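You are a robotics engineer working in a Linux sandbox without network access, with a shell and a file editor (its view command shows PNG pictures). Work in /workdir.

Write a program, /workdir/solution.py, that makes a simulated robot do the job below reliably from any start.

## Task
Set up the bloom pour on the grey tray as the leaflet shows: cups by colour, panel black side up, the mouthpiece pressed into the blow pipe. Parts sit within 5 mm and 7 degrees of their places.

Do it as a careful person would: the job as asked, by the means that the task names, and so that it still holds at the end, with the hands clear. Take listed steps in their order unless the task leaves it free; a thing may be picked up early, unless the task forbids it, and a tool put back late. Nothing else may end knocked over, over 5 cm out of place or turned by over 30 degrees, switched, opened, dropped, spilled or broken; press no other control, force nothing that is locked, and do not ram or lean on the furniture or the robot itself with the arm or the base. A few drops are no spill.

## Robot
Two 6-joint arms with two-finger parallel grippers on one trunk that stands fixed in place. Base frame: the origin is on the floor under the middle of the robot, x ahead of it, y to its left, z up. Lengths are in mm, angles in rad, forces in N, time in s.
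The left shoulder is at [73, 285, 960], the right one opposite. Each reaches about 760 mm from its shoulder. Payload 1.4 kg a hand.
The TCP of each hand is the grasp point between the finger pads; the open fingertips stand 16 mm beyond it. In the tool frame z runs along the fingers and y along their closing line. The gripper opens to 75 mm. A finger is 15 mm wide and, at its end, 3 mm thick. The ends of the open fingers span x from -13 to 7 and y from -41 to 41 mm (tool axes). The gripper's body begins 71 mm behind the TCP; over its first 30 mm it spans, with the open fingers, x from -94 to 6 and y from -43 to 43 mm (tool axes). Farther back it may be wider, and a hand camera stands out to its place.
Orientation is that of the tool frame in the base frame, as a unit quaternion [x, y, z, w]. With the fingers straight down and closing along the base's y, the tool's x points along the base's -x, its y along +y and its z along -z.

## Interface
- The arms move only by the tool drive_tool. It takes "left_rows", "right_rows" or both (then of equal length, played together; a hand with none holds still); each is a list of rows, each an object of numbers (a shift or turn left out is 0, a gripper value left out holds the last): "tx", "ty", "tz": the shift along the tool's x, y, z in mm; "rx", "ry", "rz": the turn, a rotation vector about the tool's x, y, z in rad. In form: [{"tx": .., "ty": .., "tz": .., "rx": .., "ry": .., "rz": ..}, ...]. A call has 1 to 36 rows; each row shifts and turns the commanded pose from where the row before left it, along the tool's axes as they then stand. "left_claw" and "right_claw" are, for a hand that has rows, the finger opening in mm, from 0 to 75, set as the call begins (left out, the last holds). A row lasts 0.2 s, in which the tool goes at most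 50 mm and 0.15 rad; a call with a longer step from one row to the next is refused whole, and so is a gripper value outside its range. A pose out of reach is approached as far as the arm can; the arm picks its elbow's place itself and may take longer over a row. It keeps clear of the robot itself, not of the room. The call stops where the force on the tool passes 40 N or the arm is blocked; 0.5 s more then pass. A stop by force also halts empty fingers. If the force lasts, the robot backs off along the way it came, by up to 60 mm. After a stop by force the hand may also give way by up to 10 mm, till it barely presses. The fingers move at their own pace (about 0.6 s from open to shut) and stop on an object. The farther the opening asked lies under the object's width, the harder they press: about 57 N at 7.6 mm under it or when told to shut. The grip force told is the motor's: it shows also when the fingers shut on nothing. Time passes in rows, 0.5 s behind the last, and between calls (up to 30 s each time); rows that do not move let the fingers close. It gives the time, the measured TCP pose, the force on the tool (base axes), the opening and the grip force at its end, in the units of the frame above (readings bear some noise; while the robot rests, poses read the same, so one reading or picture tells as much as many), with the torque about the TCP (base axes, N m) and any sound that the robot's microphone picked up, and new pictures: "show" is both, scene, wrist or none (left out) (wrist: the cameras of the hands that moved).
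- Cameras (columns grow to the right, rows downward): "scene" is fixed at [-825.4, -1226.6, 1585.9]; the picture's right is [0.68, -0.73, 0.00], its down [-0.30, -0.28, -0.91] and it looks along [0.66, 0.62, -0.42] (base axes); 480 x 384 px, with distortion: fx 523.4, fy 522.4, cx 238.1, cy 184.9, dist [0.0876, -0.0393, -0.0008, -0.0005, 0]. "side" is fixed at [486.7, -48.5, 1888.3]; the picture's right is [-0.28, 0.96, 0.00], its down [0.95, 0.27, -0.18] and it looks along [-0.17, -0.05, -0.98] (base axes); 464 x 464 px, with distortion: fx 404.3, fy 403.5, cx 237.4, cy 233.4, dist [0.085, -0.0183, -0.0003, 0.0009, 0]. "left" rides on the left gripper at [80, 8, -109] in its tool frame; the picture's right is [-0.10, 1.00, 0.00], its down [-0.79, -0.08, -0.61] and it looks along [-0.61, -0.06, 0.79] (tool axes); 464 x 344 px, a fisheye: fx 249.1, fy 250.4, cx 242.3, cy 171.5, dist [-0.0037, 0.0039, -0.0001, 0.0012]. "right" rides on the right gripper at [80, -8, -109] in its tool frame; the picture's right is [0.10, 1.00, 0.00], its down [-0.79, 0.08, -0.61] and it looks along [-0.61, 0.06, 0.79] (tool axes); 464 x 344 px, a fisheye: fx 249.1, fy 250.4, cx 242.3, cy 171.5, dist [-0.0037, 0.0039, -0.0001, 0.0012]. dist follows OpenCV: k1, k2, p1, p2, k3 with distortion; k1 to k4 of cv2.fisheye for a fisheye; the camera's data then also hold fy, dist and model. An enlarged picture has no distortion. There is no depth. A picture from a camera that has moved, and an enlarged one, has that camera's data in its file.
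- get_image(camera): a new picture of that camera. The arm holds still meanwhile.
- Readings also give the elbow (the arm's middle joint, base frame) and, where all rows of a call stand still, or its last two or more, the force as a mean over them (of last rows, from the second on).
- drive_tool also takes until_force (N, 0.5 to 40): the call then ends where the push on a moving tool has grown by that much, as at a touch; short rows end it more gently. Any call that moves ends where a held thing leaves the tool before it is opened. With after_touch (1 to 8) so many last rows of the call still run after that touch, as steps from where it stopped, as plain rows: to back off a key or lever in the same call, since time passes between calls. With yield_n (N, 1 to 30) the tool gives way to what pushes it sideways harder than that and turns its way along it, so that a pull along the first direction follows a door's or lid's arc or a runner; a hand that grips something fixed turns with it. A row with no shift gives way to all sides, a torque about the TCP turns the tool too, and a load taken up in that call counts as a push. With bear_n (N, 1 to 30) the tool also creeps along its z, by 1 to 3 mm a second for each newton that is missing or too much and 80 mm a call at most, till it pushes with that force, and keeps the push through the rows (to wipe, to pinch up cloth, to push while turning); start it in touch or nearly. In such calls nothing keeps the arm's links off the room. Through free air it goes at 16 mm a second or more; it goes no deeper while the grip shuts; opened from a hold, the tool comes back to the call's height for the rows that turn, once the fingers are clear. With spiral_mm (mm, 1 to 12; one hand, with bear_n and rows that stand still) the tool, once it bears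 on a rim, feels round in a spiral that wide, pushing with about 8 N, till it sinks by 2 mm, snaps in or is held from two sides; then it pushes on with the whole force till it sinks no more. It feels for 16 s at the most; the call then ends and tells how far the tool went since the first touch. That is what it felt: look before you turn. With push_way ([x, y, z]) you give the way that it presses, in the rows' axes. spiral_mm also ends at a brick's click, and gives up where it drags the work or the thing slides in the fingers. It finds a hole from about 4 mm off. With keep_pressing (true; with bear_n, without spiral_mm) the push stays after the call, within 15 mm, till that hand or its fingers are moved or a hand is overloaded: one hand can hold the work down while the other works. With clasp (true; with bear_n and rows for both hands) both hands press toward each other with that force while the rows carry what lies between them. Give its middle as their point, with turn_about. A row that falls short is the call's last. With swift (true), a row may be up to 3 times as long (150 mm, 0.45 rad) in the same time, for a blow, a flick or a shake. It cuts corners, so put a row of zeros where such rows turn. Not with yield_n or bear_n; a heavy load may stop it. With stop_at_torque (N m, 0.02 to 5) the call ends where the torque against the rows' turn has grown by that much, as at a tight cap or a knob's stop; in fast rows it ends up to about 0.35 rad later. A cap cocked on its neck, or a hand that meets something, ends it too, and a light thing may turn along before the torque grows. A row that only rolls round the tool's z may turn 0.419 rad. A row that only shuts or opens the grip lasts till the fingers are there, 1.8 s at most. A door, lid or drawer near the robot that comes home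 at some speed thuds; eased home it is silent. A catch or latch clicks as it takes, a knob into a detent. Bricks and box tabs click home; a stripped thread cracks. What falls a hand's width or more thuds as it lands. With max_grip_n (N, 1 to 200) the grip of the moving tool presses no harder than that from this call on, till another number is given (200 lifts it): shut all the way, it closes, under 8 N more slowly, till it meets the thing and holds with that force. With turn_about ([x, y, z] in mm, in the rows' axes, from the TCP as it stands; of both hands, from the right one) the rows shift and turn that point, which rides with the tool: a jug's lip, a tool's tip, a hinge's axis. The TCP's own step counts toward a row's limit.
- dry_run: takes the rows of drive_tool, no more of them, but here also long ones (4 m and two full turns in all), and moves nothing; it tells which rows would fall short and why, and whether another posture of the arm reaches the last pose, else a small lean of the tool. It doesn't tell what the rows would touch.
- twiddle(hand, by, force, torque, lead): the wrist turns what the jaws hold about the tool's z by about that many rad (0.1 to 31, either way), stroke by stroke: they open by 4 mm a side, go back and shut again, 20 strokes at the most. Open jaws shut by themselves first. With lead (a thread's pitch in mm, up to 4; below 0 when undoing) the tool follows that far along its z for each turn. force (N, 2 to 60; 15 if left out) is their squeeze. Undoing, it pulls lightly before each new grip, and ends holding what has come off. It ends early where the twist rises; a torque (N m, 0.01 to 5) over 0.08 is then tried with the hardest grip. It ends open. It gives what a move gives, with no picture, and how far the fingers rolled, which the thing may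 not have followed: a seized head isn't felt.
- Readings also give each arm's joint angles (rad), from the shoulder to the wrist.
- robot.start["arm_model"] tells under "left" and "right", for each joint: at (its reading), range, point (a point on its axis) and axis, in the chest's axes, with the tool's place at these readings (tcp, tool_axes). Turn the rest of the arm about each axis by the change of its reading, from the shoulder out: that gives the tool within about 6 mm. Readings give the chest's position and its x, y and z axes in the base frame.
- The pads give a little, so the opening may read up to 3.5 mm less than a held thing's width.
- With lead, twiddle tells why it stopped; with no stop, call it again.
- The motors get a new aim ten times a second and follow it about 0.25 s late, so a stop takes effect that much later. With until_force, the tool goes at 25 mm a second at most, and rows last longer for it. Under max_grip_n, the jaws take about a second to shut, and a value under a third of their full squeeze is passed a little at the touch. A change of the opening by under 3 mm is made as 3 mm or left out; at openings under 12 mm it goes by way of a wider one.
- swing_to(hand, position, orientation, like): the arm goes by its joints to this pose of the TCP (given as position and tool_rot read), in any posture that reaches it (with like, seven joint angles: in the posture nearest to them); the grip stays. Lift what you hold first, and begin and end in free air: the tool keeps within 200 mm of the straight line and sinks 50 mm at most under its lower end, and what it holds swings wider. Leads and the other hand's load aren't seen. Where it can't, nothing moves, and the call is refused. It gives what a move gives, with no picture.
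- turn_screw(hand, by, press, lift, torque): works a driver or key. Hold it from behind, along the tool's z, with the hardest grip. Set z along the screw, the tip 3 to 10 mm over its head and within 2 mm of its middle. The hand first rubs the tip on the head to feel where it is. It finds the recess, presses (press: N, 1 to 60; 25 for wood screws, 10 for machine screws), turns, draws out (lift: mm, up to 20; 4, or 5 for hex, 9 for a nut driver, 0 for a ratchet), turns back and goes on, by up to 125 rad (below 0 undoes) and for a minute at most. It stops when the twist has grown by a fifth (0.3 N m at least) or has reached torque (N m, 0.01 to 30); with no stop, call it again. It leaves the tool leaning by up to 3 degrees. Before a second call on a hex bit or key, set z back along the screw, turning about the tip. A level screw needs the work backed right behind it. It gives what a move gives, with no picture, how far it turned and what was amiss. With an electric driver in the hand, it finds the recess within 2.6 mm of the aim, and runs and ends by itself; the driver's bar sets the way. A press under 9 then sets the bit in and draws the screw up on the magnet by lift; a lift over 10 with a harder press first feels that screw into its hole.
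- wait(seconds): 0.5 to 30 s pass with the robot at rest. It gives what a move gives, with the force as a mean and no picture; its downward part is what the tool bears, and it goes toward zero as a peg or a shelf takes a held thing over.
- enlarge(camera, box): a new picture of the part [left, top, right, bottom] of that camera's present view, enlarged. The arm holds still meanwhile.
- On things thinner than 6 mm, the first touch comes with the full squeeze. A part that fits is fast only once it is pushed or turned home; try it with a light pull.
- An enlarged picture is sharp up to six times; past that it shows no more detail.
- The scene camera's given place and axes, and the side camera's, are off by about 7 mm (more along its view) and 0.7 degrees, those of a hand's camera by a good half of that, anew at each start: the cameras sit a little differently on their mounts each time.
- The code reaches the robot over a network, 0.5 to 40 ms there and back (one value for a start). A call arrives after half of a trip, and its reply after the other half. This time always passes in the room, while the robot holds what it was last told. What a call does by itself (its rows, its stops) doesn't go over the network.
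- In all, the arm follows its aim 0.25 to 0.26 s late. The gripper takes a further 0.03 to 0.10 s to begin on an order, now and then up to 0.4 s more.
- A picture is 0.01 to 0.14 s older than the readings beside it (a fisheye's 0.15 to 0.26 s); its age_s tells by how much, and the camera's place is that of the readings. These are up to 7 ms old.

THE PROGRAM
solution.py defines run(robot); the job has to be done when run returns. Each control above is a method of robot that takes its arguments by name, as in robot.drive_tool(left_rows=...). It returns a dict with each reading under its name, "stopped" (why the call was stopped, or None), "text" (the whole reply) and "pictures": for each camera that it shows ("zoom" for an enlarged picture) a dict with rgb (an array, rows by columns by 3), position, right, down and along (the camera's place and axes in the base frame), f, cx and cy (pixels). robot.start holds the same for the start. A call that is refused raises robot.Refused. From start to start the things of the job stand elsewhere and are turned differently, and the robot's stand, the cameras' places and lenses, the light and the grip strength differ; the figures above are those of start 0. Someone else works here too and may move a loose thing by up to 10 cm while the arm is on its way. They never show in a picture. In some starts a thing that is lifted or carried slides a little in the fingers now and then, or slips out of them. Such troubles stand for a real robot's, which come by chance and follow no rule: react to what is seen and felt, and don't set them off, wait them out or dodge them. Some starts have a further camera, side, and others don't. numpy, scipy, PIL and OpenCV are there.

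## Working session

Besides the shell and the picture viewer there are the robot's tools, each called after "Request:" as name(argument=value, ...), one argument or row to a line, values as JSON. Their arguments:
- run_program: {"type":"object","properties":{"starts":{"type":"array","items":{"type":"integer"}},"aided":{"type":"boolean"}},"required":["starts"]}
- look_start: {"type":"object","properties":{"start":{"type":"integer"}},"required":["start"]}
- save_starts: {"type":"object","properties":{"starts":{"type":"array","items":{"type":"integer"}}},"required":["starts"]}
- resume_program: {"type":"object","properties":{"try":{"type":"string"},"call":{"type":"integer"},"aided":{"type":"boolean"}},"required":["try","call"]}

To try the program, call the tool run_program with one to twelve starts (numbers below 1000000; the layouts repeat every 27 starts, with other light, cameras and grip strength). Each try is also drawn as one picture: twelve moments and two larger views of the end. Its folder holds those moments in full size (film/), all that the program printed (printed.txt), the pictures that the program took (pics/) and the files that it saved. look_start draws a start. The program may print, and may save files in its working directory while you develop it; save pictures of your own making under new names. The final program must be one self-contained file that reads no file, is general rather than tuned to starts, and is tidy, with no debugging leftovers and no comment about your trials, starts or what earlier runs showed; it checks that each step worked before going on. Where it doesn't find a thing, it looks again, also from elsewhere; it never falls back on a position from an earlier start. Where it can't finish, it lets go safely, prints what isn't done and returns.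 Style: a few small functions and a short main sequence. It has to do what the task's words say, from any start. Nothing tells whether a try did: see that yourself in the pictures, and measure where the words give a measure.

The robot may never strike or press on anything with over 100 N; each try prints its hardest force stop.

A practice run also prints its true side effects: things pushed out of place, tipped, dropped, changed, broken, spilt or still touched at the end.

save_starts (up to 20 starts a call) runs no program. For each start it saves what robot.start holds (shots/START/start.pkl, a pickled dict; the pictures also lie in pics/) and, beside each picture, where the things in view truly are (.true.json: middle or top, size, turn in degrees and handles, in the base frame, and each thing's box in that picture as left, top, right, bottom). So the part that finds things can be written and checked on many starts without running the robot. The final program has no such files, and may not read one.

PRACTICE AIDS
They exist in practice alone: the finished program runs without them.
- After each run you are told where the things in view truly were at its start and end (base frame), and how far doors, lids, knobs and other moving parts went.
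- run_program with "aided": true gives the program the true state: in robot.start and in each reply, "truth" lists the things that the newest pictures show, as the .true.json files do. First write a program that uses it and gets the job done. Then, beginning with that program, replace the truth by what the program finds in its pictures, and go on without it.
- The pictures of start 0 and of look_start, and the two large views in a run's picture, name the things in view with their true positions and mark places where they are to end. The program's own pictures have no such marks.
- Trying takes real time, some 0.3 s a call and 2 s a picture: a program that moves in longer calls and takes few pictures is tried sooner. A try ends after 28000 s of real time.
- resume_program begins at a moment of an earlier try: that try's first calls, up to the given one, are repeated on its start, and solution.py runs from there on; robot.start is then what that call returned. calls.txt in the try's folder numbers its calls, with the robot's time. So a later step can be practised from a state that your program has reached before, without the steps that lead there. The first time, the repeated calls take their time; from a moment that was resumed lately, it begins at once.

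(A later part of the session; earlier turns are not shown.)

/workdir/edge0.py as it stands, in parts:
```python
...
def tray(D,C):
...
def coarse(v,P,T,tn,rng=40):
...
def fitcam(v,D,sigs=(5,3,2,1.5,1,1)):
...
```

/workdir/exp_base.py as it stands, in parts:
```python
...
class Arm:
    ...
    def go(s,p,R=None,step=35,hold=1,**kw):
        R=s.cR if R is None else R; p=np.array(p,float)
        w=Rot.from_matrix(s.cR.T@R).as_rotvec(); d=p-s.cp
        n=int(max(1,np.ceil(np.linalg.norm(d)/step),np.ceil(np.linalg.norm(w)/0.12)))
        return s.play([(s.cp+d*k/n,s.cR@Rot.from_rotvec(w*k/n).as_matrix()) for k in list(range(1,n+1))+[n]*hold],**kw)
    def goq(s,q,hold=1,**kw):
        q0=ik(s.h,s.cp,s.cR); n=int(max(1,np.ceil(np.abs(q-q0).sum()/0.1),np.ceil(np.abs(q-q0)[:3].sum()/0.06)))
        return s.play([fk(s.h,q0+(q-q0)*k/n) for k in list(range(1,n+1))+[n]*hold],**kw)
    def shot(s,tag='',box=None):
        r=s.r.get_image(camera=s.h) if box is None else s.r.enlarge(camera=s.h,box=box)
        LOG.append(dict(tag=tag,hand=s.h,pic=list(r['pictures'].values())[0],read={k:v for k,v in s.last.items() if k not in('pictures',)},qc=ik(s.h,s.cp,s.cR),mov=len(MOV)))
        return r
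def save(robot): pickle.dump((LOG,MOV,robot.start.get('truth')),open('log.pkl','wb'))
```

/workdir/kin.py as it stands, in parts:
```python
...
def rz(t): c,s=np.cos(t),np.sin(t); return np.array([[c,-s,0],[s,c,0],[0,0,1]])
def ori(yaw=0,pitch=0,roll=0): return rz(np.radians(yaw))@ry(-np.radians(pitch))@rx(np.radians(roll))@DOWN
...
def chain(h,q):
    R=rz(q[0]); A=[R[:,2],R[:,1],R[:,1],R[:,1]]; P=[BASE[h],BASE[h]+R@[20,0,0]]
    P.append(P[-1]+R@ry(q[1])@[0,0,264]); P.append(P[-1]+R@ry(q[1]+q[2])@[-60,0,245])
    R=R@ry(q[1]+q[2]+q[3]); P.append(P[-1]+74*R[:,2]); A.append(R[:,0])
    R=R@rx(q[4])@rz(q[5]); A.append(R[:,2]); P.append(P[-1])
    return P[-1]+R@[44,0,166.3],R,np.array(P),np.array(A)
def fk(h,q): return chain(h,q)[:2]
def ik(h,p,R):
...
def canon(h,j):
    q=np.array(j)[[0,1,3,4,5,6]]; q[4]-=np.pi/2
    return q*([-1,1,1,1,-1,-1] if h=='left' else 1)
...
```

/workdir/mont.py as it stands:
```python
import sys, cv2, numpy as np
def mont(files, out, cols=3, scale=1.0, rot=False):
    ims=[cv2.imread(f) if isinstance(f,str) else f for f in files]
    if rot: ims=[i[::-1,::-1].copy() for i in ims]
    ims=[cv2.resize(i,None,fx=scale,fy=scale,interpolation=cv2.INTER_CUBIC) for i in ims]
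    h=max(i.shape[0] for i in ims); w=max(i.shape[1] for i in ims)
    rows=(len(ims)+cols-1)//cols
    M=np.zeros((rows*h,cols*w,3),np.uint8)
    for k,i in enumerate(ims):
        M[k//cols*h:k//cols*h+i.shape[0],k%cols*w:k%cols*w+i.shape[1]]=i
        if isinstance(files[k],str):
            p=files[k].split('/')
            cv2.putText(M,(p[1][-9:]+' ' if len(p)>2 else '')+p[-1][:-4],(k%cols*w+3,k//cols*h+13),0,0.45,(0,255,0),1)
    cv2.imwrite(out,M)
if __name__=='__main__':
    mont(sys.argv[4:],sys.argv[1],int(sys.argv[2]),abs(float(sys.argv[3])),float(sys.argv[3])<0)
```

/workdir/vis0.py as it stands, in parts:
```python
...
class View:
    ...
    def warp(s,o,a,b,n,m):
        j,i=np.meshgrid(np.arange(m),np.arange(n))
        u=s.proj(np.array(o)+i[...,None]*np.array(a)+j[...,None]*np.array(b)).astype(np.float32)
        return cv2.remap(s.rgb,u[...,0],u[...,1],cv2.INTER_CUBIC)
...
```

Request:
run_program(
  starts=[0,1,7],
  aided=true,
)

```text
start 0: the program ran to its end; ended at 654 s after 500 calls; force stops 0; side effects: none; picture: runs/006_start0/film.png
truly, at the start (base frame, mm): stand pot middle [472.0, 236.0, 759.0], turned -101.0 degrees; stand pot middle [442.0, 362.0, 759.0], turned 180.0 degrees; primed oval panel middle [267.0, 302.0, 787.0], turned -90.0 degrees; mixing stick middle [483.0, -195.0, 794.0], turned 0.0 degrees; lidded black paint cup middle [292.0, -308.0, 754.0], turned -90.0 degrees; lidded white paint cup middle [220.0, -404.0, 754.0], turned -76.0 degrees; stand pot middle [387.0, -300.0, 759.0], turned -80.0 degrees; lidded pink paint cup middle [217.0, -308.0, 754.0], turned -90.0 degrees; mixing stick middle [483.0, -318.0, 794.0], turned 0.0 degrees; mixing stick middle [483.0, -236.0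, 794.0], turned 0.0 degrees; lidded yellow paint cup middle [217.0, -228.0, 754.0], turned -90.0 degrees; mixing stick middle [483.0, -359.0, 794.0], turned 0.0 degrees; lidded purple paint cup middle [292.0, -228.0, 754.0], turned -90.0 degrees; activator bottle middle [326.0, -403.0, 771.0], turned -24.0 degrees; short blow pipe middle [377.0, -395.0, 802.0], turned 180.0 degrees; mixing stick middle [483.0, -277.0, 794.0], turned 0.0 degrees
truly, at the end (base frame, mm): stand pot middle [472.0, 236.0, 759.0], turned -101.0 degrees; stand pot middle [442.0, 362.0, 759.0], turned 180.0 degrees; primed oval panel middle [267.0, 302.0, 787.0], turned -90.0 degrees; mixing stick middle [483.0, -195.0, 794.0], turned 0.0 degrees; lidded black paint cup middle [292.0, -308.0, 754.0], turned -90.0 degrees; lidded white paint cup middle [220.0, -404.0, 754.0], turned -76.0 degrees; stand pot middle [387.0, -300.0, 759.0], turned -80.0 degrees; lidded pink paint cup middle [217.0, -308.0, 754.0], turned -90.0 degrees; mixing stick middle [483.0, -318.0, 794.0], turned 0.0 degrees; mixing stick middle [483.0, -236.0, 794.0], turned 0.0 degrees; lidded yellow paint cup middle [217.0, -228.0, 754.0], turned -90.0 degrees; mixing stick middle [483.0, -359.0, 794.0], turned 0.0 degrees; lidded purple paint cup middle [292.0, -228.0, 754.0], turned -90.0 degrees; activator bottle middle [326.0, -403.0, 771.0], turned -24.0 degrees; short blow pipe middle [377.0, -395.0, 802.0], turned 180.0 degrees; mixing stick middle [483.0, -277.0, 794.0], turned 0.0 degrees
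[342.  -3. 729.]

start 1: the program ran to its end; ended at 648 s after 499 calls; force stops 0; side effects: none; picture: runs/006_start1/film.png
truly, at the start (base frame, mm): stand pot middle [542.0, 387.0, 759.0], turned -130.0 degrees; stand pot middle [567.0, 525.0, 759.0], turned 175.0 degrees; primed oval panel middle [367.0, 452.0, 787.0], turned -90.0 degrees; mixing stick middle [583.0, -45.0, 794.0], turned 0.0 degrees; lidded black paint cup middle [392.0, -158.0, 754.0], turned -90.0 degrees; lidded white paint cup middle [317.0, -238.0, 754.0], turned -90.0 degrees; stand pot middle [487.0, -150.0, 759.0], turned -80.0 degrees; lidded pink paint cup middle [317.0, -158.0, 754.0], turned -90.0 degrees; mixing stick middle [583.0, -168.0, 794.0], turned 0.0 degrees; mixing stick middle [583.0, -86.0, 794.0], turned 0.0 degrees; lidded yellow paint cup middle [317.0, -78.0, 754.0], turned -90.0 degrees; mixing stick middle [583.0, -209.0, 794.0], turned 0.0 degrees; lidded purple paint cup middle [392.0, -78.0, 754.0], turned -90.0 degrees; activator bottle middle [487.0, -63.0, 771.0], turned 91.0 degrees; short blow pipe middle [477.0, -245.0, 802.0], turned 180.0 degrees; mixing stick middle [583.0, -127.0, 794.0], turned 0.0 degrees
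truly, at the end (base frame, mm): stand pot middle [542.0, 387.0, 759.0], turned -130.0 degrees; stand pot middle [567.0, 525.0, 759.0], turned 175.0 degrees; primed oval panel middle [367.0, 452.0, 787.0], turned -90.0 degrees; mixing stick middle [583.0, -45.0, 794.0], turned 0.0 degrees; lidded black paint cup middle [392.0, -158.0, 754.0], turned -90.0 degrees; lidded white paint cup middle [317.0, -238.0, 754.0], turned -90.0 degrees; stand pot middle [487.0, -150.0, 759.0], turned -80.0 degrees; lidded pink paint cup middle [317.0, -158.0, 754.0], turned -90.0 degrees; mixing stick middle [583.0, -168.0, 794.0], turned 0.0 degrees; mixing stick middle [583.0, -86.0, 794.0], turned 0.0 degrees; lidded yellow paint cup middle [317.0, -78.0, 754.0], turned -90.0 degrees; mixing stick middle [583.0, -209.0, 794.0], turned 0.0 degrees; lidded purple paint cup middle [392.0, -78.0, 754.0], turned -90.0 degrees; activator bottle middle [487.0, -63.0, 771.0], turned 91.0 degrees; short blow pipe middle [477.0, -245.0, 802.0], turned 180.0 degrees; mixing stick middle [583.0, -127.0, 794.0], turned 0.0 degrees
[442. 147. 729.]

start 7: the program ran to its end; ended at 678 s after 504 calls; force stops 0; side effects: none; picture: runs/006_start7/film.png
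truly, at the start (base frame, mm): stand pot middle [492.0, 287.0, 759.0], turned -130.0 degrees; stand pot middle [492.0, 412.0, 759.0], turned 180.0 degrees; primed oval panel middle [317.0, 352.0, 787.0], turned -90.0 degrees; mixing stick middle [533.0, -145.0, 794.0], turned 0.0 degrees; lidded black paint cup middle [342.0, -258.0, 754.0], turned -90.0 degrees; lidded white paint cup middle [241.0, -326.0, 754.0], turned 93.0 degrees; stand pot middle [437.0, -250.0, 759.0], turned -80.0 degrees; lidded pink paint cup middle [267.0, -258.0, 754.0], turned -90.0 degrees; mixing stick middle [533.0, -268.0, 794.0], turned 0.0 degrees; mixing stick middle [533.0, -186.0, 794.0], turned 0.0 degrees; lidded yellow paint cup middle [267.0, -178.0, 754.0], turned -90.0 degrees; mixing stick middle [533.0, -309.0, 794.0], turned 0.0 degrees; lidded purple paint cup middle [342.0, -178.0, 754.0], turned -90.0 degrees; activator bottle middle [330.0, -358.0, 771.0], turned 100.0 degrees; short blow pipe middle [427.0, -345.0, 802.0], turned 180.0 degrees; mixing stick middle [533.0, -227.0, 794.0], turned 0.0 degrees
truly, at the end (base frame, mm): stand pot middle [492.0, 287.0, 759.0], turned -130.0 degrees; stand pot middle [492.0, 412.0, 759.0], turned 180.0 degrees; primed oval panel middle [317.0, 352.0, 787.0], turned -90.0 degrees; mixing stick middle [533.0, -145.0, 794.0], turned 0.0 degrees; lidded black paint cup middle [342.0, -258.0, 754.0], turned -90.0 degrees; lidded white paint cup middle [241.0, -326.0, 754.0], turned 93.0 degrees; stand pot middle [437.0, -250.0, 759.0], turned -80.0 degrees; lidded pink paint cup middle [267.0, -258.0, 754.0], turned -90.0 degrees; mixing stick middle [533.0, -268.0, 794.0], turned 0.0 degrees; mixing stick middle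 [533.0, -186.0, 794.0], turned 0.0 degrees; lidded yellow paint cup middle [267.0, -178.0, 754.0], turned -90.0 degrees; mixing stick middle [533.0, -309.0, 794.0], turned 0.0 degrees; lidded purple paint cup middle [342.0, -178.0, 754.0], turned -90.0 degrees; activator bottle middle [330.0, -358.0, 771.0], turned 100.0 degrees; short blow pipe middle [427.0, -345.0, 802.0], turned 180.0 degrees; mixing stick middle [533.0, -227.0, 794.0], turned 0.0 degrees
[392.  47. 729.]
```

```bash
cd /workdir; cat > an1.py <<'E'
import pickle
from kin import *
import cv2
im=np.full((900,1500,3),255,np.uint8)
for si,s in enumerate((0,1,7)):
    LOG,MOV,_=pickle.load(open(f'runs/006_start{s}/log.pkl','rb'))
    for hi,h in enumerate(('right','left')):
        M=[m for m in MOV if m[0]==h]
        big=[m for m in M if m[6]>4]
        dq=np.array([m[2]-m[1] for m in big]); e=np.array([m[3]-m[2] for m in big])*1000
        print(s,h,' | '.join(f"{np.median(e[dq[:,j]>.03,j]):5.1f}({np.std(e[dq[:,j]>.03,j]):.1f}) {np.median(e[dq[:,j]<-.03,j]):5.1f}({np.std(e[dq[:,j]<-.03,j]):.1f})" for j in range(6)))
        if s==0 and h=='right':
            sm=[m for m in M if m[6]==2 and np.abs(m[2]-m[1]).max()>0.007]
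            for j in range(6):
                for b in range(2):
                    print(j,[int(round((m[3]-m[2])[j]*1000)) for m in sm[b*60+j*10:b*60+j*10+10]])
            print(np.array([m[3]-m[2] for m in sm[:14]]).T*1000)
E
python3 an1.py
```

```text
0 right  -3.2(1.6)   5.8(1.7) | -19.1(4.1)  21.6(3.7) | -10.6(3.7)  18.6(6.7) |  -7.7(3.2)   8.0(3.5) | -13.4(2.7)  11.8(3.2) | -11.3(2.4)   9.6(1.8)
0 [0, -6, -6, -7, -1, 4, 7, 8, 7, 6]
0 [-6, -2, -4, -4, 1, 5, 6, 6, 7, 6]
1 [19, 11, 3, -5, 3, 11, 19, 27, 33, 29]
1 [-25, -26, -27, -28, -18, -10, -2, 4, 12, 20]
2 [-10, -12, -12, -13, -5, 3, 11, 18, 20, 18]
2 [1, 2, -4, -9, -1, 7, 15, 23, 26, 27]
3 [-11, -12, -12, -16, -6, 0, 3, 9, 13, 6]
3 [-7, -13, -11, -12, -2, -1, 5, 3, 2, 8]
4 [1, -7, -12, -14, -6, 0, 6, 14, 15, 13]
4 [2, -4, -7, -15, -7, -1, 7, 15, 18, 17]
5 [-4, -7, -13, -12, -2, 4, 10, 9, 9, 8]
5 [-5, -11, -12, -13, -5, 1, 9, 7, 13, 10]
[[ -0.4   -6.4   -6.4   -7.4   -1.4    3.6    6.6    7.6    6.6    5.6    5.6    5.6    5.6    5.6 ]
 [ 28.05  28.05  28.05  28.05  27.05  27.05  27.05  27.05  27.05  27.05  19.05  11.05   3.05  -4.95]
 [-12.48 -10.48 -10.48 -10.48 -10.48 -10.48 -10.48  -9.48  -9.48  -9.48  -7.48  -7.48  -7.48  -7.48]
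 [ -6.98  -6.98  -6.98  -6.98  -6.98  -6.98  -6.98  -6.98  -6.98  -6.98  -4.98  -4.98  -4.98  -4.98]
 [  8.56   8.56   8.56   8.56   8.56   8.56   8.56   8.56   8.56   8.56   8.56   8.56   8.56   8.56]
 [  8.08   6.08   6.08   6.08   6.08   4.08   4.08   4.08   4.08   4.08   2.08   2.08   2.08   2.08]]
0 left  -7.2(1.8)   5.2(1.8) | -23.7(4.2)  19.2(4.9) | -12.5(3.1)  21.9(5.5) | -12.2(4.4)  18.1(3.2) | -13.6(2.7)  14.5(3.1) | -14.0(3.5)  11.3(2.3)
1 right  -4.8(1.8)   9.8(2.0) | -17.7(5.3)  29.9(5.6) | -17.2(6.1)  12.0(11.1) | -14.2(7.1)  16.4(6.6) |  -8.6(2.5)  14.4(3.4) |  -9.4(3.3)  11.5(2.5)
1 left  -3.2(2.4)   9.8(2.6) | -20.0(6.4)  24.0(5.1) | -11.7(4.8)  22.3(14.7) | -12.4(7.5)   8.9(5.2) | -10.0(3.0)  13.2(2.4) |  -8.5(4.8)  13.0(3.0)
7 right  -6.9(2.6)   4.2(3.3) | -20.4(5.2)  22.4(6.3) | -11.5(7.6)  19.1(8.6) | -14.8(5.0)  13.6(4.4) | -14.7(3.3)  14.9(2.6) | -11.7(3.1)   9.6(2.7)
7 left  -7.9(1.4)   5.6(2.3) | -19.1(4.7)  22.6(7.3) | -14.2(3.7)  18.1(9.8) |  -9.3(6.8)  13.8(4.3) | -14.8(2.7)  13.3(2.5) | -11.7(2.3)   6.4(2.7)
```

```bash
cd /workdir; cat > an2.py <<'E'
import pickle
from edge0 import *
from kin import *
D,_=pickle.load(open('ba.pkl','rb'))
out={}
for s,O in ((0,(342,-3,729.)),(1,(442,147,729.)),(7,(392,47,729.))):
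    LOG,MOV,_=pickle.load(open(f'runs/006_start{s}/log.pkl','rb'))
    for l in LOG:
        v=View(l['pic']); v.p=v.p-O
        P,T,ok,tn,nm=tray(D,v.p)
        try: w,sc=coarse(v,P[ok][::2],T[ok][::2],tn[ok][::2],32)
        except Exception as e: continue
        w,n,rms=fitcam(w,D)
        h=l['hand']
        out.setdefault((s,h),[]).append(dict(n=n,rms=rms,q=canon(h,l['read'][h+'_joint angles']),qc=l['qc'],tp=l['read'][h+'_position'],p0=v.p+O,R0=v.R,p=w.p+O,R=w.R))
pickle.dump(out,open('poses.pkl','wb'))
E
time python3 an2.py; cat > an3.py <<'E'
import pickle
from kin import *
from scipy.optimize import least_squares
out=pickle.load(open('poses.pkl','rb'))
def feats(h,q):
    p,R,P,A=chain(h,q)
    ms=[((P[1]+P[2])/2,1.5,1),((P[2]+P[3])/2,1.0,2),((P[3]+P[4])/2,.45,3),(P[4]+R[:,2]*25,.4,4),(P[4]+R[:,2]*80,.6,5)]
    return np.array([sum(m*np.cross(c-P[j],[0,0,-9.81e-3])@A[j] for c,m,k in ms if k>=j) for j in range(6)])
for mode in range(5):
  print('mode',mode)
  for (s,h),V in out.items():
    V=[v for v in V if v['n']>200 and v['rms']<0.3]
    for v in V:
        p,R=fk(h,v['q']); v['cp']=R.T@(v['p0']-v['tp']); v['cR']=R.T@v['R0']; v['tau']=feats(h,v['q']); v['dp']=v['tp']-p
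    def res(x):
        r=[]
        for v in V:
            dq=x[:6]/1000
            if mode>=1: dq=dq+x[16:22]*v['tau']/1000
            if mode>=2: dq=dq+x[22:28]*np.tanh(v['tau']/0.1)/1000
            if mode>=3: dq=dq+x[28:34]*np.clip((v['qc']-v['q'])/[.006,.022,.016,.011,.013,.011],-1,1)/1000
            if mode>=4: dq=dq+x[34:40]*(v['q']-[0,.7,1.2,1.2,0,0])/1000
            p,R=fk(h,v['q']+dq); p=p+v['dp']
            c=p+R@(v['cp']+x[6:9]); Rc=R@Rot.from_rotvec(x[9:12]/1000).as_matrix()@v['cR']
            Rw=rz(x[15]/1000)
            e=Rot.from_matrix(Rw@Rc@v['R'].T).as_rotvec()
            c=Rw@(c-[400,0,729])+[400,0,729]+x[12:15]-v['p']
            r+= [*(c+np.cross(e,[400,0,729]-v['p'])*0+np.cross(e,R@-v['cp'])),*(e*250)]
        return np.r_[r,x[:6]/100,x[6:9]/10,x[9:12]/20,x[12:15]/2,x[15]/2,x[16:]/50]
    x=least_squares(res,np.zeros(40),loss='soft_l1').x
    r=res(x)[:len(V)*6].reshape(-1,6)
    print(s,h,len(V),'rms',r.std(0)*[1,1,1,.23,.23,.23],'' if mode not in(0,4,2) else f'\n    off {x[:6].round(0)} cam {x[6:12].round(1)} w {x[12:16].round(1)}'+('' if mode==0 else f' {x[16:].round(0)}'))
E
python3 an3.py
```

```text
mode 0
0 right 32 rms [0.82 1.01 0.98 0.21 0.2  0.19] 
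    off [  6.  -4.  16.  38.  40. -40.] cam [ 1.   0.1 -8.  -0.4  3.5 -2.5] w [10.7  4.4 -0.3 -0. ]
0 left 33 rms [1.53 1.26 1.01 0.23 0.21 0.29] 
    off [  7.  17.   1. -22.  14.  30.] cam [-4.  -2.4  1.8 -5.9  6.6  1.9] w [-5.2  2.4  2.2  0. ]
1 right 36 rms [0.84 0.92 0.96 0.19 0.18 0.25] 
    off [  2.   5.   4. -48.  12. -23.] cam [-3.  -1.2 -1.  -0.  -1.6 -1.7] w [-13.5   0.6   1.9  -0.8]
1 left 35 rms [0.58 0.98 1.2  0.21 0.19 0.24] 
    off [ 1.  5.  8. 28. -8.  6.] cam [ 3.5 -1.4 -3.8 -0.2  0.9  0.2] w [ 6.3 -2.  -0.5 -0.1]
7 right 34 rms [0.72 0.83 0.79 0.18 0.21 0.25] 
    off [  8.   3.   4. -12.  21.  21.] cam [ 10.1   1.9 -13.    1.3   3.7  -0.1] w [-1.9 -0.2  1.8 -0.3]
7 left 36 rms [0.83 1.14 1.21 0.24 0.19 0.28] 
    off [  2.  22.  -4.  19. -15. -29.] cam [ 4.  -0.2 -4.1 -4.6 -7.6 -0. ] w [ 2.5 -0.   2.8 -0.5]
mode 1
0 right 32 rms [0.82 0.9  0.97 0.21 0.14 0.19] 
0 left 33 rms [1.52 1.22 0.99 0.21 0.19 0.29] 
1 right 36 rms [0.82 0.96 0.87 0.14 0.12 0.24] 
1 left 35 rms [0.59 0.98 1.16 0.18 0.11 0.22] 
7 right 34 rms [0.7  0.86 0.77 0.12 0.14 0.25] 
7 left 36 rms [0.85 1.14 1.16 0.22 0.17 0.28] 
mode 2
0 right 32 rms [0.82 0.89 0.95 0.21 0.14 0.19] 
    off [  6.  -1.  12.  39.  45. -40.] cam [ 1.1  0.4 -6.4 -5.2  3.1 -2.7] w [10.6  4.4  0.5 -0. ] [ 0. -0. -0. 10. -4.  0. -0. -0.  3.  2.  2.  0.  0.  0.  0.  0.  0.  0.  0.  0.  0.  0.  0.  0.]
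0 left 33 rms [1.41 1.2  0.98 0.2  0.21 0.28] 
    off [  7.  18. -28. -24.  13.  30.] cam [-4.1 -2.2  3.8 -4.2  6.8  1.8] w [-6.   2.5  4.8  0. ] [  0.  -0.   7.  -6. -15.   0.   0.   4.  -7.   3.   5.   0.   0.   0.   0.   0.   0.   0.   0.   0.   0.   0.   0.   0.]
1 right 36 rms [0.83 0.9  0.86 0.14 0.11 0.23] 
    off [  3. -16. -19. -75.  14. -23.] cam [-3.  -1.2  1.9 -0.1 -2.3 -1.5] w [-12.7   1.1   1.3  -1. ] [  0.   1.   6.   1. -22.  -0.  -0.  -4.  -5.  34.   8.   0.   0.   0.   0.   0.   0.   0.   0.   0.   0.   0.   0.   0.]
1 left 35 rms [0.59 0.96 1.15 0.18 0.11 0.22] 
    off [ 2.  7. 10. 28. -7.  7.] cam [ 3.9 -1.4 -1.2 -0.3 -2.2  0.6] w [ 6.2 -2.   1.2 -0.1] [-0. -0. -1.  8. 13.  0. -0.  2.  2.  2.  3.  0.  0.  0.  0.  0.  0.  0.  0.  0.  0.  0.  0.  0.]
7 right 34 rms [0.66 0.89 0.75 0.11 0.13 0.25] 
    off [  8.  -3.   4. -13.  23.  21.] cam [ 10.2   2.  -10.8   0.7   4.2  -0.4] w [-1.9 -0.1  2.4 -0.4] [ 0.  0. -0. 10. -9. -0.  0. -1.  1.  3.  6.  0.  0.  0.  0.  0.  0.  0.  0.  0.  0.  0.  0.  0.]
7 left 36 rms [0.84 1.14 1.17 0.22 0.17 0.28] 
    off [  1.  12.  21.  20. -14. -29.] cam [ 4.3 -0.2 -2.7 -4.7 -8.1 -0.1] w [ 3.  -0.   3.1 -0.5] [-0.  0. -6. 16.  1. -0. -0.  3.  5. -2.  2.  0.  0.  0.  0.  0.  0.  0.  0.  0.  0.  0.  0.  0.]
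mode 3
0 right 32 rms [0.61 0.45 0.82 0.18 0.09 0.1 ] 
0 left 33 rms [1.06 0.73 0.96 0.16 0.19 0.12] 
1 right 36 rms [0.53 0.52 0.74 0.11 0.08 0.14] 
1 left 35 rms [0.57 0.51 1.02 0.16 0.11 0.1 ] 
7 right 34 rms [0.64 0.55 0.55 0.08 0.09 0.12] 
7 left 36 rms [0.73 0.57 0.94 0.18 0.13 0.12] 
mode 4
0 right 32 rms [0.53 0.38 0.72 0.17 0.09 0.09] 
    off [  2.   8. -12.  49.  42. -41.] cam [ 1.8  0.6 -5.7 -2.8  1.1 -1.9] w [ 9.5  3.6 -0.2  0. ] [-0. -0.  1. 16. -2. -0.  0.  2. -3.  2.  5. -0. -4. -3. -2. -2. -3. -3.  3. 15. 14. 14. 17. -1.]
0 left 33 rms [0.58 0.65 1.01 0.17 0.17 0.12] 
    off [  7. -42. -35.   3.  15.  28.] cam [-3.7 -2.   6.8 -5.5  5.6  1.5] w [-6.3  3.5  1.7 -0. ] [  0.   8.   1.   9.  -3.  -0.   0. -10.  -8.   2.   1.  -0.  -4.  -1.  -0.  -2.  -3.  -3.   4. -25.  29.  21.   0.  -2.]
1 right 36 rms [0.3  0.38 0.72 0.1  0.08 0.13] 
    off [ -7. -46.  -8. -50.  13. -23.] cam [-2.7 -1.2  3.7  0.1 -1.  -1.1] w [-13.1   0.6   0.3  -0.9] [  0.   5.   1.   2.  -1.  -0.   0. -11.  -2.  19.   6.  -0.  -4.  -1.  -0.  -1.  -2.  -3.  14. -11.   8.  -3.  13.   1.]
1 left 35 rms [0.4  0.46 0.94 0.15 0.11 0.1 ] 
    off [  1.  10. -26.  38.  -9.   6.] cam [ 4.6 -1.3 -0.   1.4 -0.   1.3] w [ 3.1 -1.9  2.  -0. ] [-0.  1.  2.  7. -4. -0. -0.  2. -6.  4.  3. -0. -4. -2. -2. -2. -3. -3.  1. 11. 20. 15.  1. -1.]
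7 right 34 rms [0.42 0.36 0.49 0.07 0.09 0.12] 
    off [  2. -19.   5.  -1.  22.  21.] cam [  9.7   2.1 -10.5   1.4   3.2  -0.5] w [-3.2 -0.7  0.6 -0.3] [-0.  3. -4. 14.  2.  0.  0. -5.  1.  2.  3.  0. -4. -2. -1. -1. -2. -2.  8. -0. 15. 10.  3. -2.]
7 left 36 rms [0.62 0.52 0.96 0.18 0.13 0.12] 
    off [  3.  19. -27.  29. -15. -27.] cam [ 3.2 -0.8 -0.8 -3.2 -6.8 -0.2] w [ 1.3  0.8  3.  -0.6] [-0.  0.  3. 11. -7.  0.  0.  5. -7. -0.  2. -0. -3. -2.  0. -1. -3. -3.  2. 17. 12. 10.  6. -1.]
real	1m7.859s
user	1m6.387s
sys	0m3.491s
```

```bash
cd /workdir; cat > an4.py <<'E'
import pickle
from kin import *
for s in (0,1,7):
    LOG,MOV,_=pickle.load(open(f'runs/006_start{s}/log.pkl','rb'))
    for h in ('right','left'):
        X=[];Y=[]
        for l in LOG:
            if l['hand']!=h: continue
            r=l['read'];q=canon(h,r[h+'_joint angles']);p,R,P,A=chain(h,q)
            F=np.array(r[h+'_force']);M=np.array(r[h+'_wrist_torque'])
            Y.append(np.cross(A,(p-P)/1000)@F+A@M); X.append(q-l['qc'])
        X=np.array(X);Y=np.array(Y)
        print(s,h,np.array([np.polyfit(X[:,j],Y[:,j],1)[0] for j in range(6)]),np.array([np.corrcoef(X[:,j],Y[:,j])[0,1] for j in range(6)]),Y.std(0))
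E
python3 an4.py
(sed '/^if __name__/,$d' kin.py; cat exp_base.py) > solution.py; cat >> solution.py <<'E'
def zoomto(robot,cam,P,half,tag):
    pic=robot.start['pictures'][cam]; d=np.array(P,float)-pic['position']
    u=np.array([pic['cx']+pic['f']*(d@pic['right'])/(d@pic['along']),pic['cy']+pic['f']*(d@pic['down'])/(d@pic['along'])])
    H,W=pic['rgb'].shape[:2]; u=np.clip(u,half,[W-half,H-half])
    r=robot.enlarge(camera=cam,box=[float(x) for x in (*(u-half),*(u+half))])
    LOG.append(dict(tag=tag,hand=cam,pic=r['pictures']['zoom'],read={k:v for k,v in robot.wait(seconds=0.5).items() if k!='pictures'}))
def run(robot):
    R=Arm(robot,'right'); L=Arm(robot,'left')
    R.go([300,-290,930],ori())
    for yaw in (0,90,-90):
        R.goq(ik('right',np.array([330,-300,930.]),ori(yaw)),hold=3)
        zoomto(robot,'scene',[340,-300,1080],100,'g'); zoomto(robot,'scene',[340,-300,980],50,'g')
    save(robot)
E
```

```text
0 right [ 38.97 -22.19 119.   -45.18   1.99   8.9 ] [ 0.49 -0.7   0.89 -0.25  0.2   0.61] [0.37 0.68 1.85 1.5  0.12 0.14]
0 left [ 42.51 -28.99 109.2  -25.64   4.82   7.78] [ 0.56 -0.75  0.89 -0.23  0.34  0.46] [0.48 0.81 2.   1.54 0.19 0.2 ]
1 right [ 32.03 -27.41 114.72 -36.3    5.44   7.18] [ 0.47 -0.6   0.76 -0.3   0.43  0.37] [0.44 1.09 2.15 1.81 0.14 0.18]
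1 left [ 17.91 -27.51  89.59 -53.62   5.2    3.91] [ 0.29 -0.68  0.74 -0.37  0.43  0.27] [0.39 0.88 2.04 1.6  0.14 0.14]
7 right [ 53.6  -24.59 105.21 -50.32   1.56   5.2 ] [ 0.54 -0.7   0.88 -0.44  0.13  0.37] [0.59 0.8  1.96 1.62 0.16 0.14]
7 left [ 24.56 -29.23 113.3  -70.32   4.31   4.7 ] [ 0.41 -0.75  0.89 -0.5   0.39  0.33] [0.36 0.82 1.96 1.53 0.14 0.13]
```

Request:
run_program(
  starts=[9],
)

```text
start 9: the program ran to its end; ended at 23 s after 16 calls; force stops 0; side effects: none; picture: runs/007_start9/film.png
truly, at the start (base frame, mm): stand pot middle [541.0, 294.0, 759.0], turned -89.0 degrees; stand pot middle [492.0, 412.0, 759.0], turned 180.0 degrees; primed oval panel middle [317.0, 352.0, 787.0], turned -90.0 degrees; mixing stick middle [533.0, -145.0, 794.0], turned 0.0 degrees; lidded black paint cup middle [342.0, -258.0, 754.0], turned -90.0 degrees; lidded white paint cup middle [267.0, -338.0, 754.0], turned -90.0 degrees; stand pot middle [437.0, -250.0, 759.0], turned -80.0 degrees; lidded pink paint cup middle [267.0, -258.0, 754.0], turned -90.0 degrees; mixing stick middle [533.0, -268.0, 794.0], turned 0.0 degrees; mixing stick middle [533.0, -186.0, 794.0], turned 0.0 degrees; lidded yellow paint cup middle [267.0, -178.0, 754.0], turned -90.0 degrees; mixing stick middle [533.0, -309.0, 794.0], turned 0.0 degrees; lidded purple paint cup middle [342.0, -178.0, 754.0], turned -90.0 degrees; activator bottle middle [334.0, -327.0, 771.0], turned -96.0 degrees; short blow pipe middle [427.0, -345.0, 802.0], turned 180.0 degrees; mixing stick middle [533.0, -227.0, 794.0], turned 0.0 degrees
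truly, at the end (base frame, mm): stand pot middle [541.0, 294.0, 759.0], turned -89.0 degrees; stand pot middle [492.0, 412.0, 759.0], turned 180.0 degrees; primed oval panel middle [317.0, 352.0, 787.0], turned -90.0 degrees; mixing stick middle [533.0, -145.0, 794.0], turned 0.0 degrees; lidded black paint cup middle [342.0, -258.0, 754.0], turned -90.0 degrees; lidded white paint cup middle [267.0, -338.0, 754.0], turned -90.0 degrees; stand pot middle [437.0, -250.0, 759.0], turned -80.0 degrees; lidded pink paint cup middle [267.0, -258.0, 754.0], turned -90.0 degrees; mixing stick middle [533.0, -268.0, 794.0], turned 0.0 degrees; mixing stick middle [533.0, -186.0, 794.0], turned 0.0 degrees; lidded yellow paint cup middle [267.0, -178.0, 754.0], turned -90.0 degrees; mixing stick middle [533.0, -309.0, 794.0], turned 0.0 degrees; lidded purple paint cup middle [342.0, -178.0, 754.0], turned -90.0 degrees; activator bottle middle [334.0, -327.0, 771.0], turned -96.0 degrees; short blow pipe middle [427.0, -345.0, 802.0], turned 180.0 degrees; mixing stick middle [533.0, -227.0, 794.0], turned 0.0 degrees
```

```bash
cd /workdir; python3 - <<'E'
import pickle,glob
from vis0 import *
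from kin import *
from mont import mont
L=pickle.load(open(sorted(glob.glob('runs/*_start9/log.pkl'))[-1],'rb'))[0]
ims=[]
for l in L[::2]:
    v=View(l['pic']); p=np.array(l['read']['right_position']); k=1.7
    w=np.ascontiguousarray(v.warp(p+[-170,0,330],[0,0,-1/k],[1/k,0,0],int(370*k),int(340*k)))
    for z in range(-0,330,50):
        for x in range(-150,170,50):
            cv2.drawMarker(w,(int((x+170)*k),int((330-z)*k)),(0,255,0),0,7,1)
        cv2.putText(w,str(z),(0,int((330-z)*k)),0,0.4,(255,255,0),1)
    q=canon('right',l['read']['right_joint angles']); P=chain('right',q)[2]
    for c in P: cv2.circle(w,(int((c[0]-p[0]+170)*k),int((330-c[2]+p[2])*k)),4,(255,0,0),-1)
    ims.append(w[...,::-1])
mont(ims,'v/a.png',3)
E
```

```text
(no output)
```

View /workdir/v/a.png

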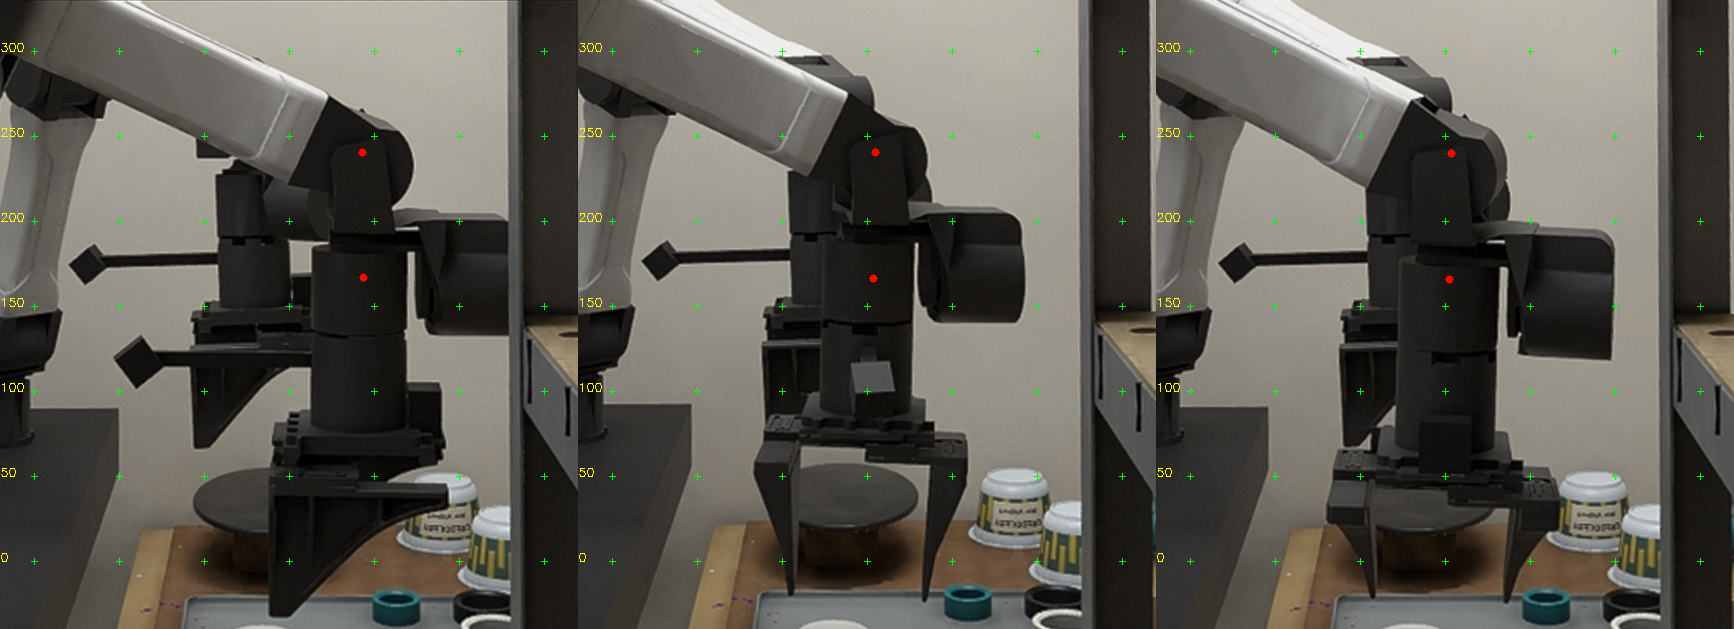

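```bash
cd /workdir; (sed '/^if __name__/,$d' kin.py; cat exp_base.py) > solution.py; cat >> solution.py <<'E'
def run(robot):
    R=Arm(robot,'right'); L=Arm(robot,'left')
    L.go([270,280,980],ori()); R.go([220,-380,980],ori()); R.go([270,-280,980],ori())
    q=ik('right',np.array([370,-40,900.]),ori(30,5)); R.goq(q,hold=2)
    for j,st in ((0,.004),(1,.009),(3,.007),(4,.007)):
        for d in [4]+[-1]*9+[1]*9:
            q=q+np.eye(6)[j]*d*st; R.goq(q,hold=2); R.shot('j%d'%j)
    R.goq(ik('right',np.array([290,-40,900.]),ori(30,-5)),hold=2)
    for g in (75,40,10):
        R.go(R.cp,claw=g,hold=4); R.shot('f',[150,70,330,250]); R.shot('f')
    save(robot)
E
```

```text
(no output)
```

Request:
run_program(
  starts=[0],
)

```text
start 0: the program ran to its end; ended at 106 s after 166 calls; force stops 0; side effects: none; picture: runs/008_start0/film.png
truly, at the start (base frame, mm): stand pot middle [472.0, 236.0, 759.0], turned -101.0 degrees; stand pot middle [442.0, 362.0, 759.0], turned 180.0 degrees; primed oval panel middle [267.0, 302.0, 787.0], turned -90.0 degrees; mixing stick middle [483.0, -195.0, 794.0], turned 0.0 degrees; lidded black paint cup middle [292.0, -308.0, 754.0], turned -90.0 degrees; lidded white paint cup middle [220.0, -404.0, 754.0], turned -76.0 degrees; stand pot middle [387.0, -300.0, 759.0], turned -80.0 degrees; lidded pink paint cup middle [217.0, -308.0, 754.0], turned -90.0 degrees; mixing stick middle [483.0, -318.0, 794.0], turned 0.0 degrees; mixing stick middle [483.0, -236.0, 794.0], turned 0.0 degrees; lidded yellow paint cup middle [217.0, -228.0, 754.0], turned -90.0 degrees; mixing stick middle [483.0, -359.0, 794.0], turned 0.0 degrees; lidded purple paint cup middle [292.0, -228.0, 754.0], turned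 -90.0 degrees; activator bottle middle [326.0, -403.0, 771.0], turned -24.0 degrees; short blow pipe middle [377.0, -395.0, 802.0], turned 180.0 degrees; mixing stick middle [483.0, -277.0, 794.0], turned 0.0 degrees
truly, at the end (base frame, mm): stand pot middle [472.0, 236.0, 759.0], turned -101.0 degrees; stand pot middle [442.0, 362.0, 759.0], turned 180.0 degrees; primed oval panel middle [267.0, 302.0, 787.0], turned -90.0 degrees; mixing stick middle [483.0, -195.0, 794.0], turned 0.0 degrees; lidded black paint cup middle [292.0, -308.0, 754.0], turned -90.0 degrees; lidded white paint cup middle [220.0, -404.0, 754.0], turned -76.0 degrees; stand pot middle [387.0, -300.0, 759.0], turned -80.0 degrees; lidded pink paint cup middle [217.0, -308.0, 754.0], turned -90.0 degrees; mixing stick middle [483.0, -318.0, 794.0], turned 0.0 degrees; mixing stick middle [483.0, -236.0, 794.0], turned 0.0 degrees; lidded yellow paint cup middle [217.0, -228.0, 754.0], turned -90.0 degrees; mixing stick middle [483.0, -359.0, 794.0], turned 0.0 degrees; lidded purple paint cup middle [292.0, -228.0, 754.0], turned -90.0 degrees; activator bottle middle [326.0, -403.0, 771.0], turned -24.0 degrees; short blow pipe middle [377.0, -395.0, 802.0], turned 180.0 degrees; mixing stick middle [483.0, -277.0, 794.0], turned 0.0 degrees
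```

```bash
cd /workdir; cat > an5.py <<'E'
import pickle,glob
from edge0 import *
from kin import *
from mont import mont
D,_=pickle.load(open('ba.pkl','rb'))
LOG,MOV,_=pickle.load(open(sorted(glob.glob('runs/*_start0/log.pkl'))[-1],'rb'))
O=np.array([342,-3,729.]);last=None
for l in LOG:
    if l['tag']=='f': continue
    j=int(l['tag'][1]); v=View(l['pic']); v.p=v.p-O
    P,T,ok,tn,nm=tray(D,v.p)
    w,sc=coarse(v,P[ok][::2],T[ok][::2],tn[ok][::2],32); w,n,rms=fitcam(w,D,(5,3,2,1.5,1,1,1,1))
    q=canon('right',l['read']['right_joint angles']); p,R,P,A=chain('right',q)
    if last!=j: w0,v0,q0,c0=w,v,q,l['qc']; print('joint',j)
    last=j
    # displacement of a far point on the camera axis, along the joint's motion
    X=lambda v:v.p+v.R[:,2]*250+O
    m=np.cross(A[j],X(v0)-P[j])
    print(f"{(l['qc']-c0)[j]*1000:.0f}:{(X(v)-X(v0))@m/(m@m)*1000:.1f}/{(X(w)-X(w0))@m/(m@m)*1000:.1f}",end='  ')
mont([l['pic']['rgb'][...,::-1] for l in LOG if l['tag']=='f'][::2],'v/a.png',3,1.2)
print([l['read']['right_finger_gap'] for l in LOG if l['tag']=='f'])
E
python3 an5.py
```

```text
joint 0
0:0.0/0.0  -4:-0.1/1.3  -8:-1.5/1.3  -12:-4.8/1.1  -16:-6.6/1.0  -20:-10.2/-2.2  -24:-14.3/-6.1  -28:-19.9/-12.1  -32:-22.8/-14.9  -36:-26.6/-18.1  -32:-26.4/-18.3  -28:-24.2/-18.3  -24:-21.3/-18.5  -20:-20.3/-18.4  -16:-16.9/-15.5  -12:-13.8/-12.4  -8:-10.4/-9.3  -4:-4.1/-3.3  0:-1.2/-0.1  joint 1
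0:0.0/0.0  -9:-3.1/-2.3  -18:-4.7/-3.9  -27:-5.9/-4.2  -36:-6.8/-4.5  -45:-8.4/-4.7  -54:-9.7/-5.0  -63:-23.1/-18.1  -72:-26.5/-21.2  -81:-37.8/-32.6  -72:-38.1/-33.3  -63:-37.9/-33.8  -54:-37.1/-33.8  -45:-36.4/-33.7  -36:-35.9/-33.6  -27:-34.9/-33.3  -18:-30.2/-29.4  -9:-12.0/-11.5  0:-2.7/-2.8  joint 3
0:0.0/0.0  -7:-2.3/0.6  -14:-1.0/1.5  -21:-2.8/0.1  -28:-16.5/-12.5  -35:-19.7/-16.7  -42:-21.2/-18.1  -49:-32.7/-28.7  -56:-46.0/-41.0  -63:-44.5/-40.3  -56:-45.5/-40.8  -49:-45.3/-40.8  -42:-44.3/-40.8  -35:-32.8/-30.8  -28:-33.8/-30.8  -21:-25.6/-23.8  -14:-17.5/-15.8  -7:-7.3/-7.5  0:1.8/0.2  joint 4
0:0.0/0.0  -7:-0.7/1.2  -14:-2.9/1.1  -21:-3.8/0.9  -28:-8.2/-4.3  -35:-16.8/-10.3  -42:-21.8/-17.5  -49:-27.5/-24.2  -56:-33.7/-30.3  -63:-40.1/-36.0  -56:-39.8/-36.3  -49:-38.2/-36.3  -42:-37.9/-36.4  -35:-35.2/-36.3  -28:-29.5/-30.0  -21:-23.7/-23.3  -14:-18.6/-17.6  -7:-11.6/-11.5  0:-1.7/-3.0  [75.0, 75.0, 40.0, 40.0, 9.9, 9.9]
```

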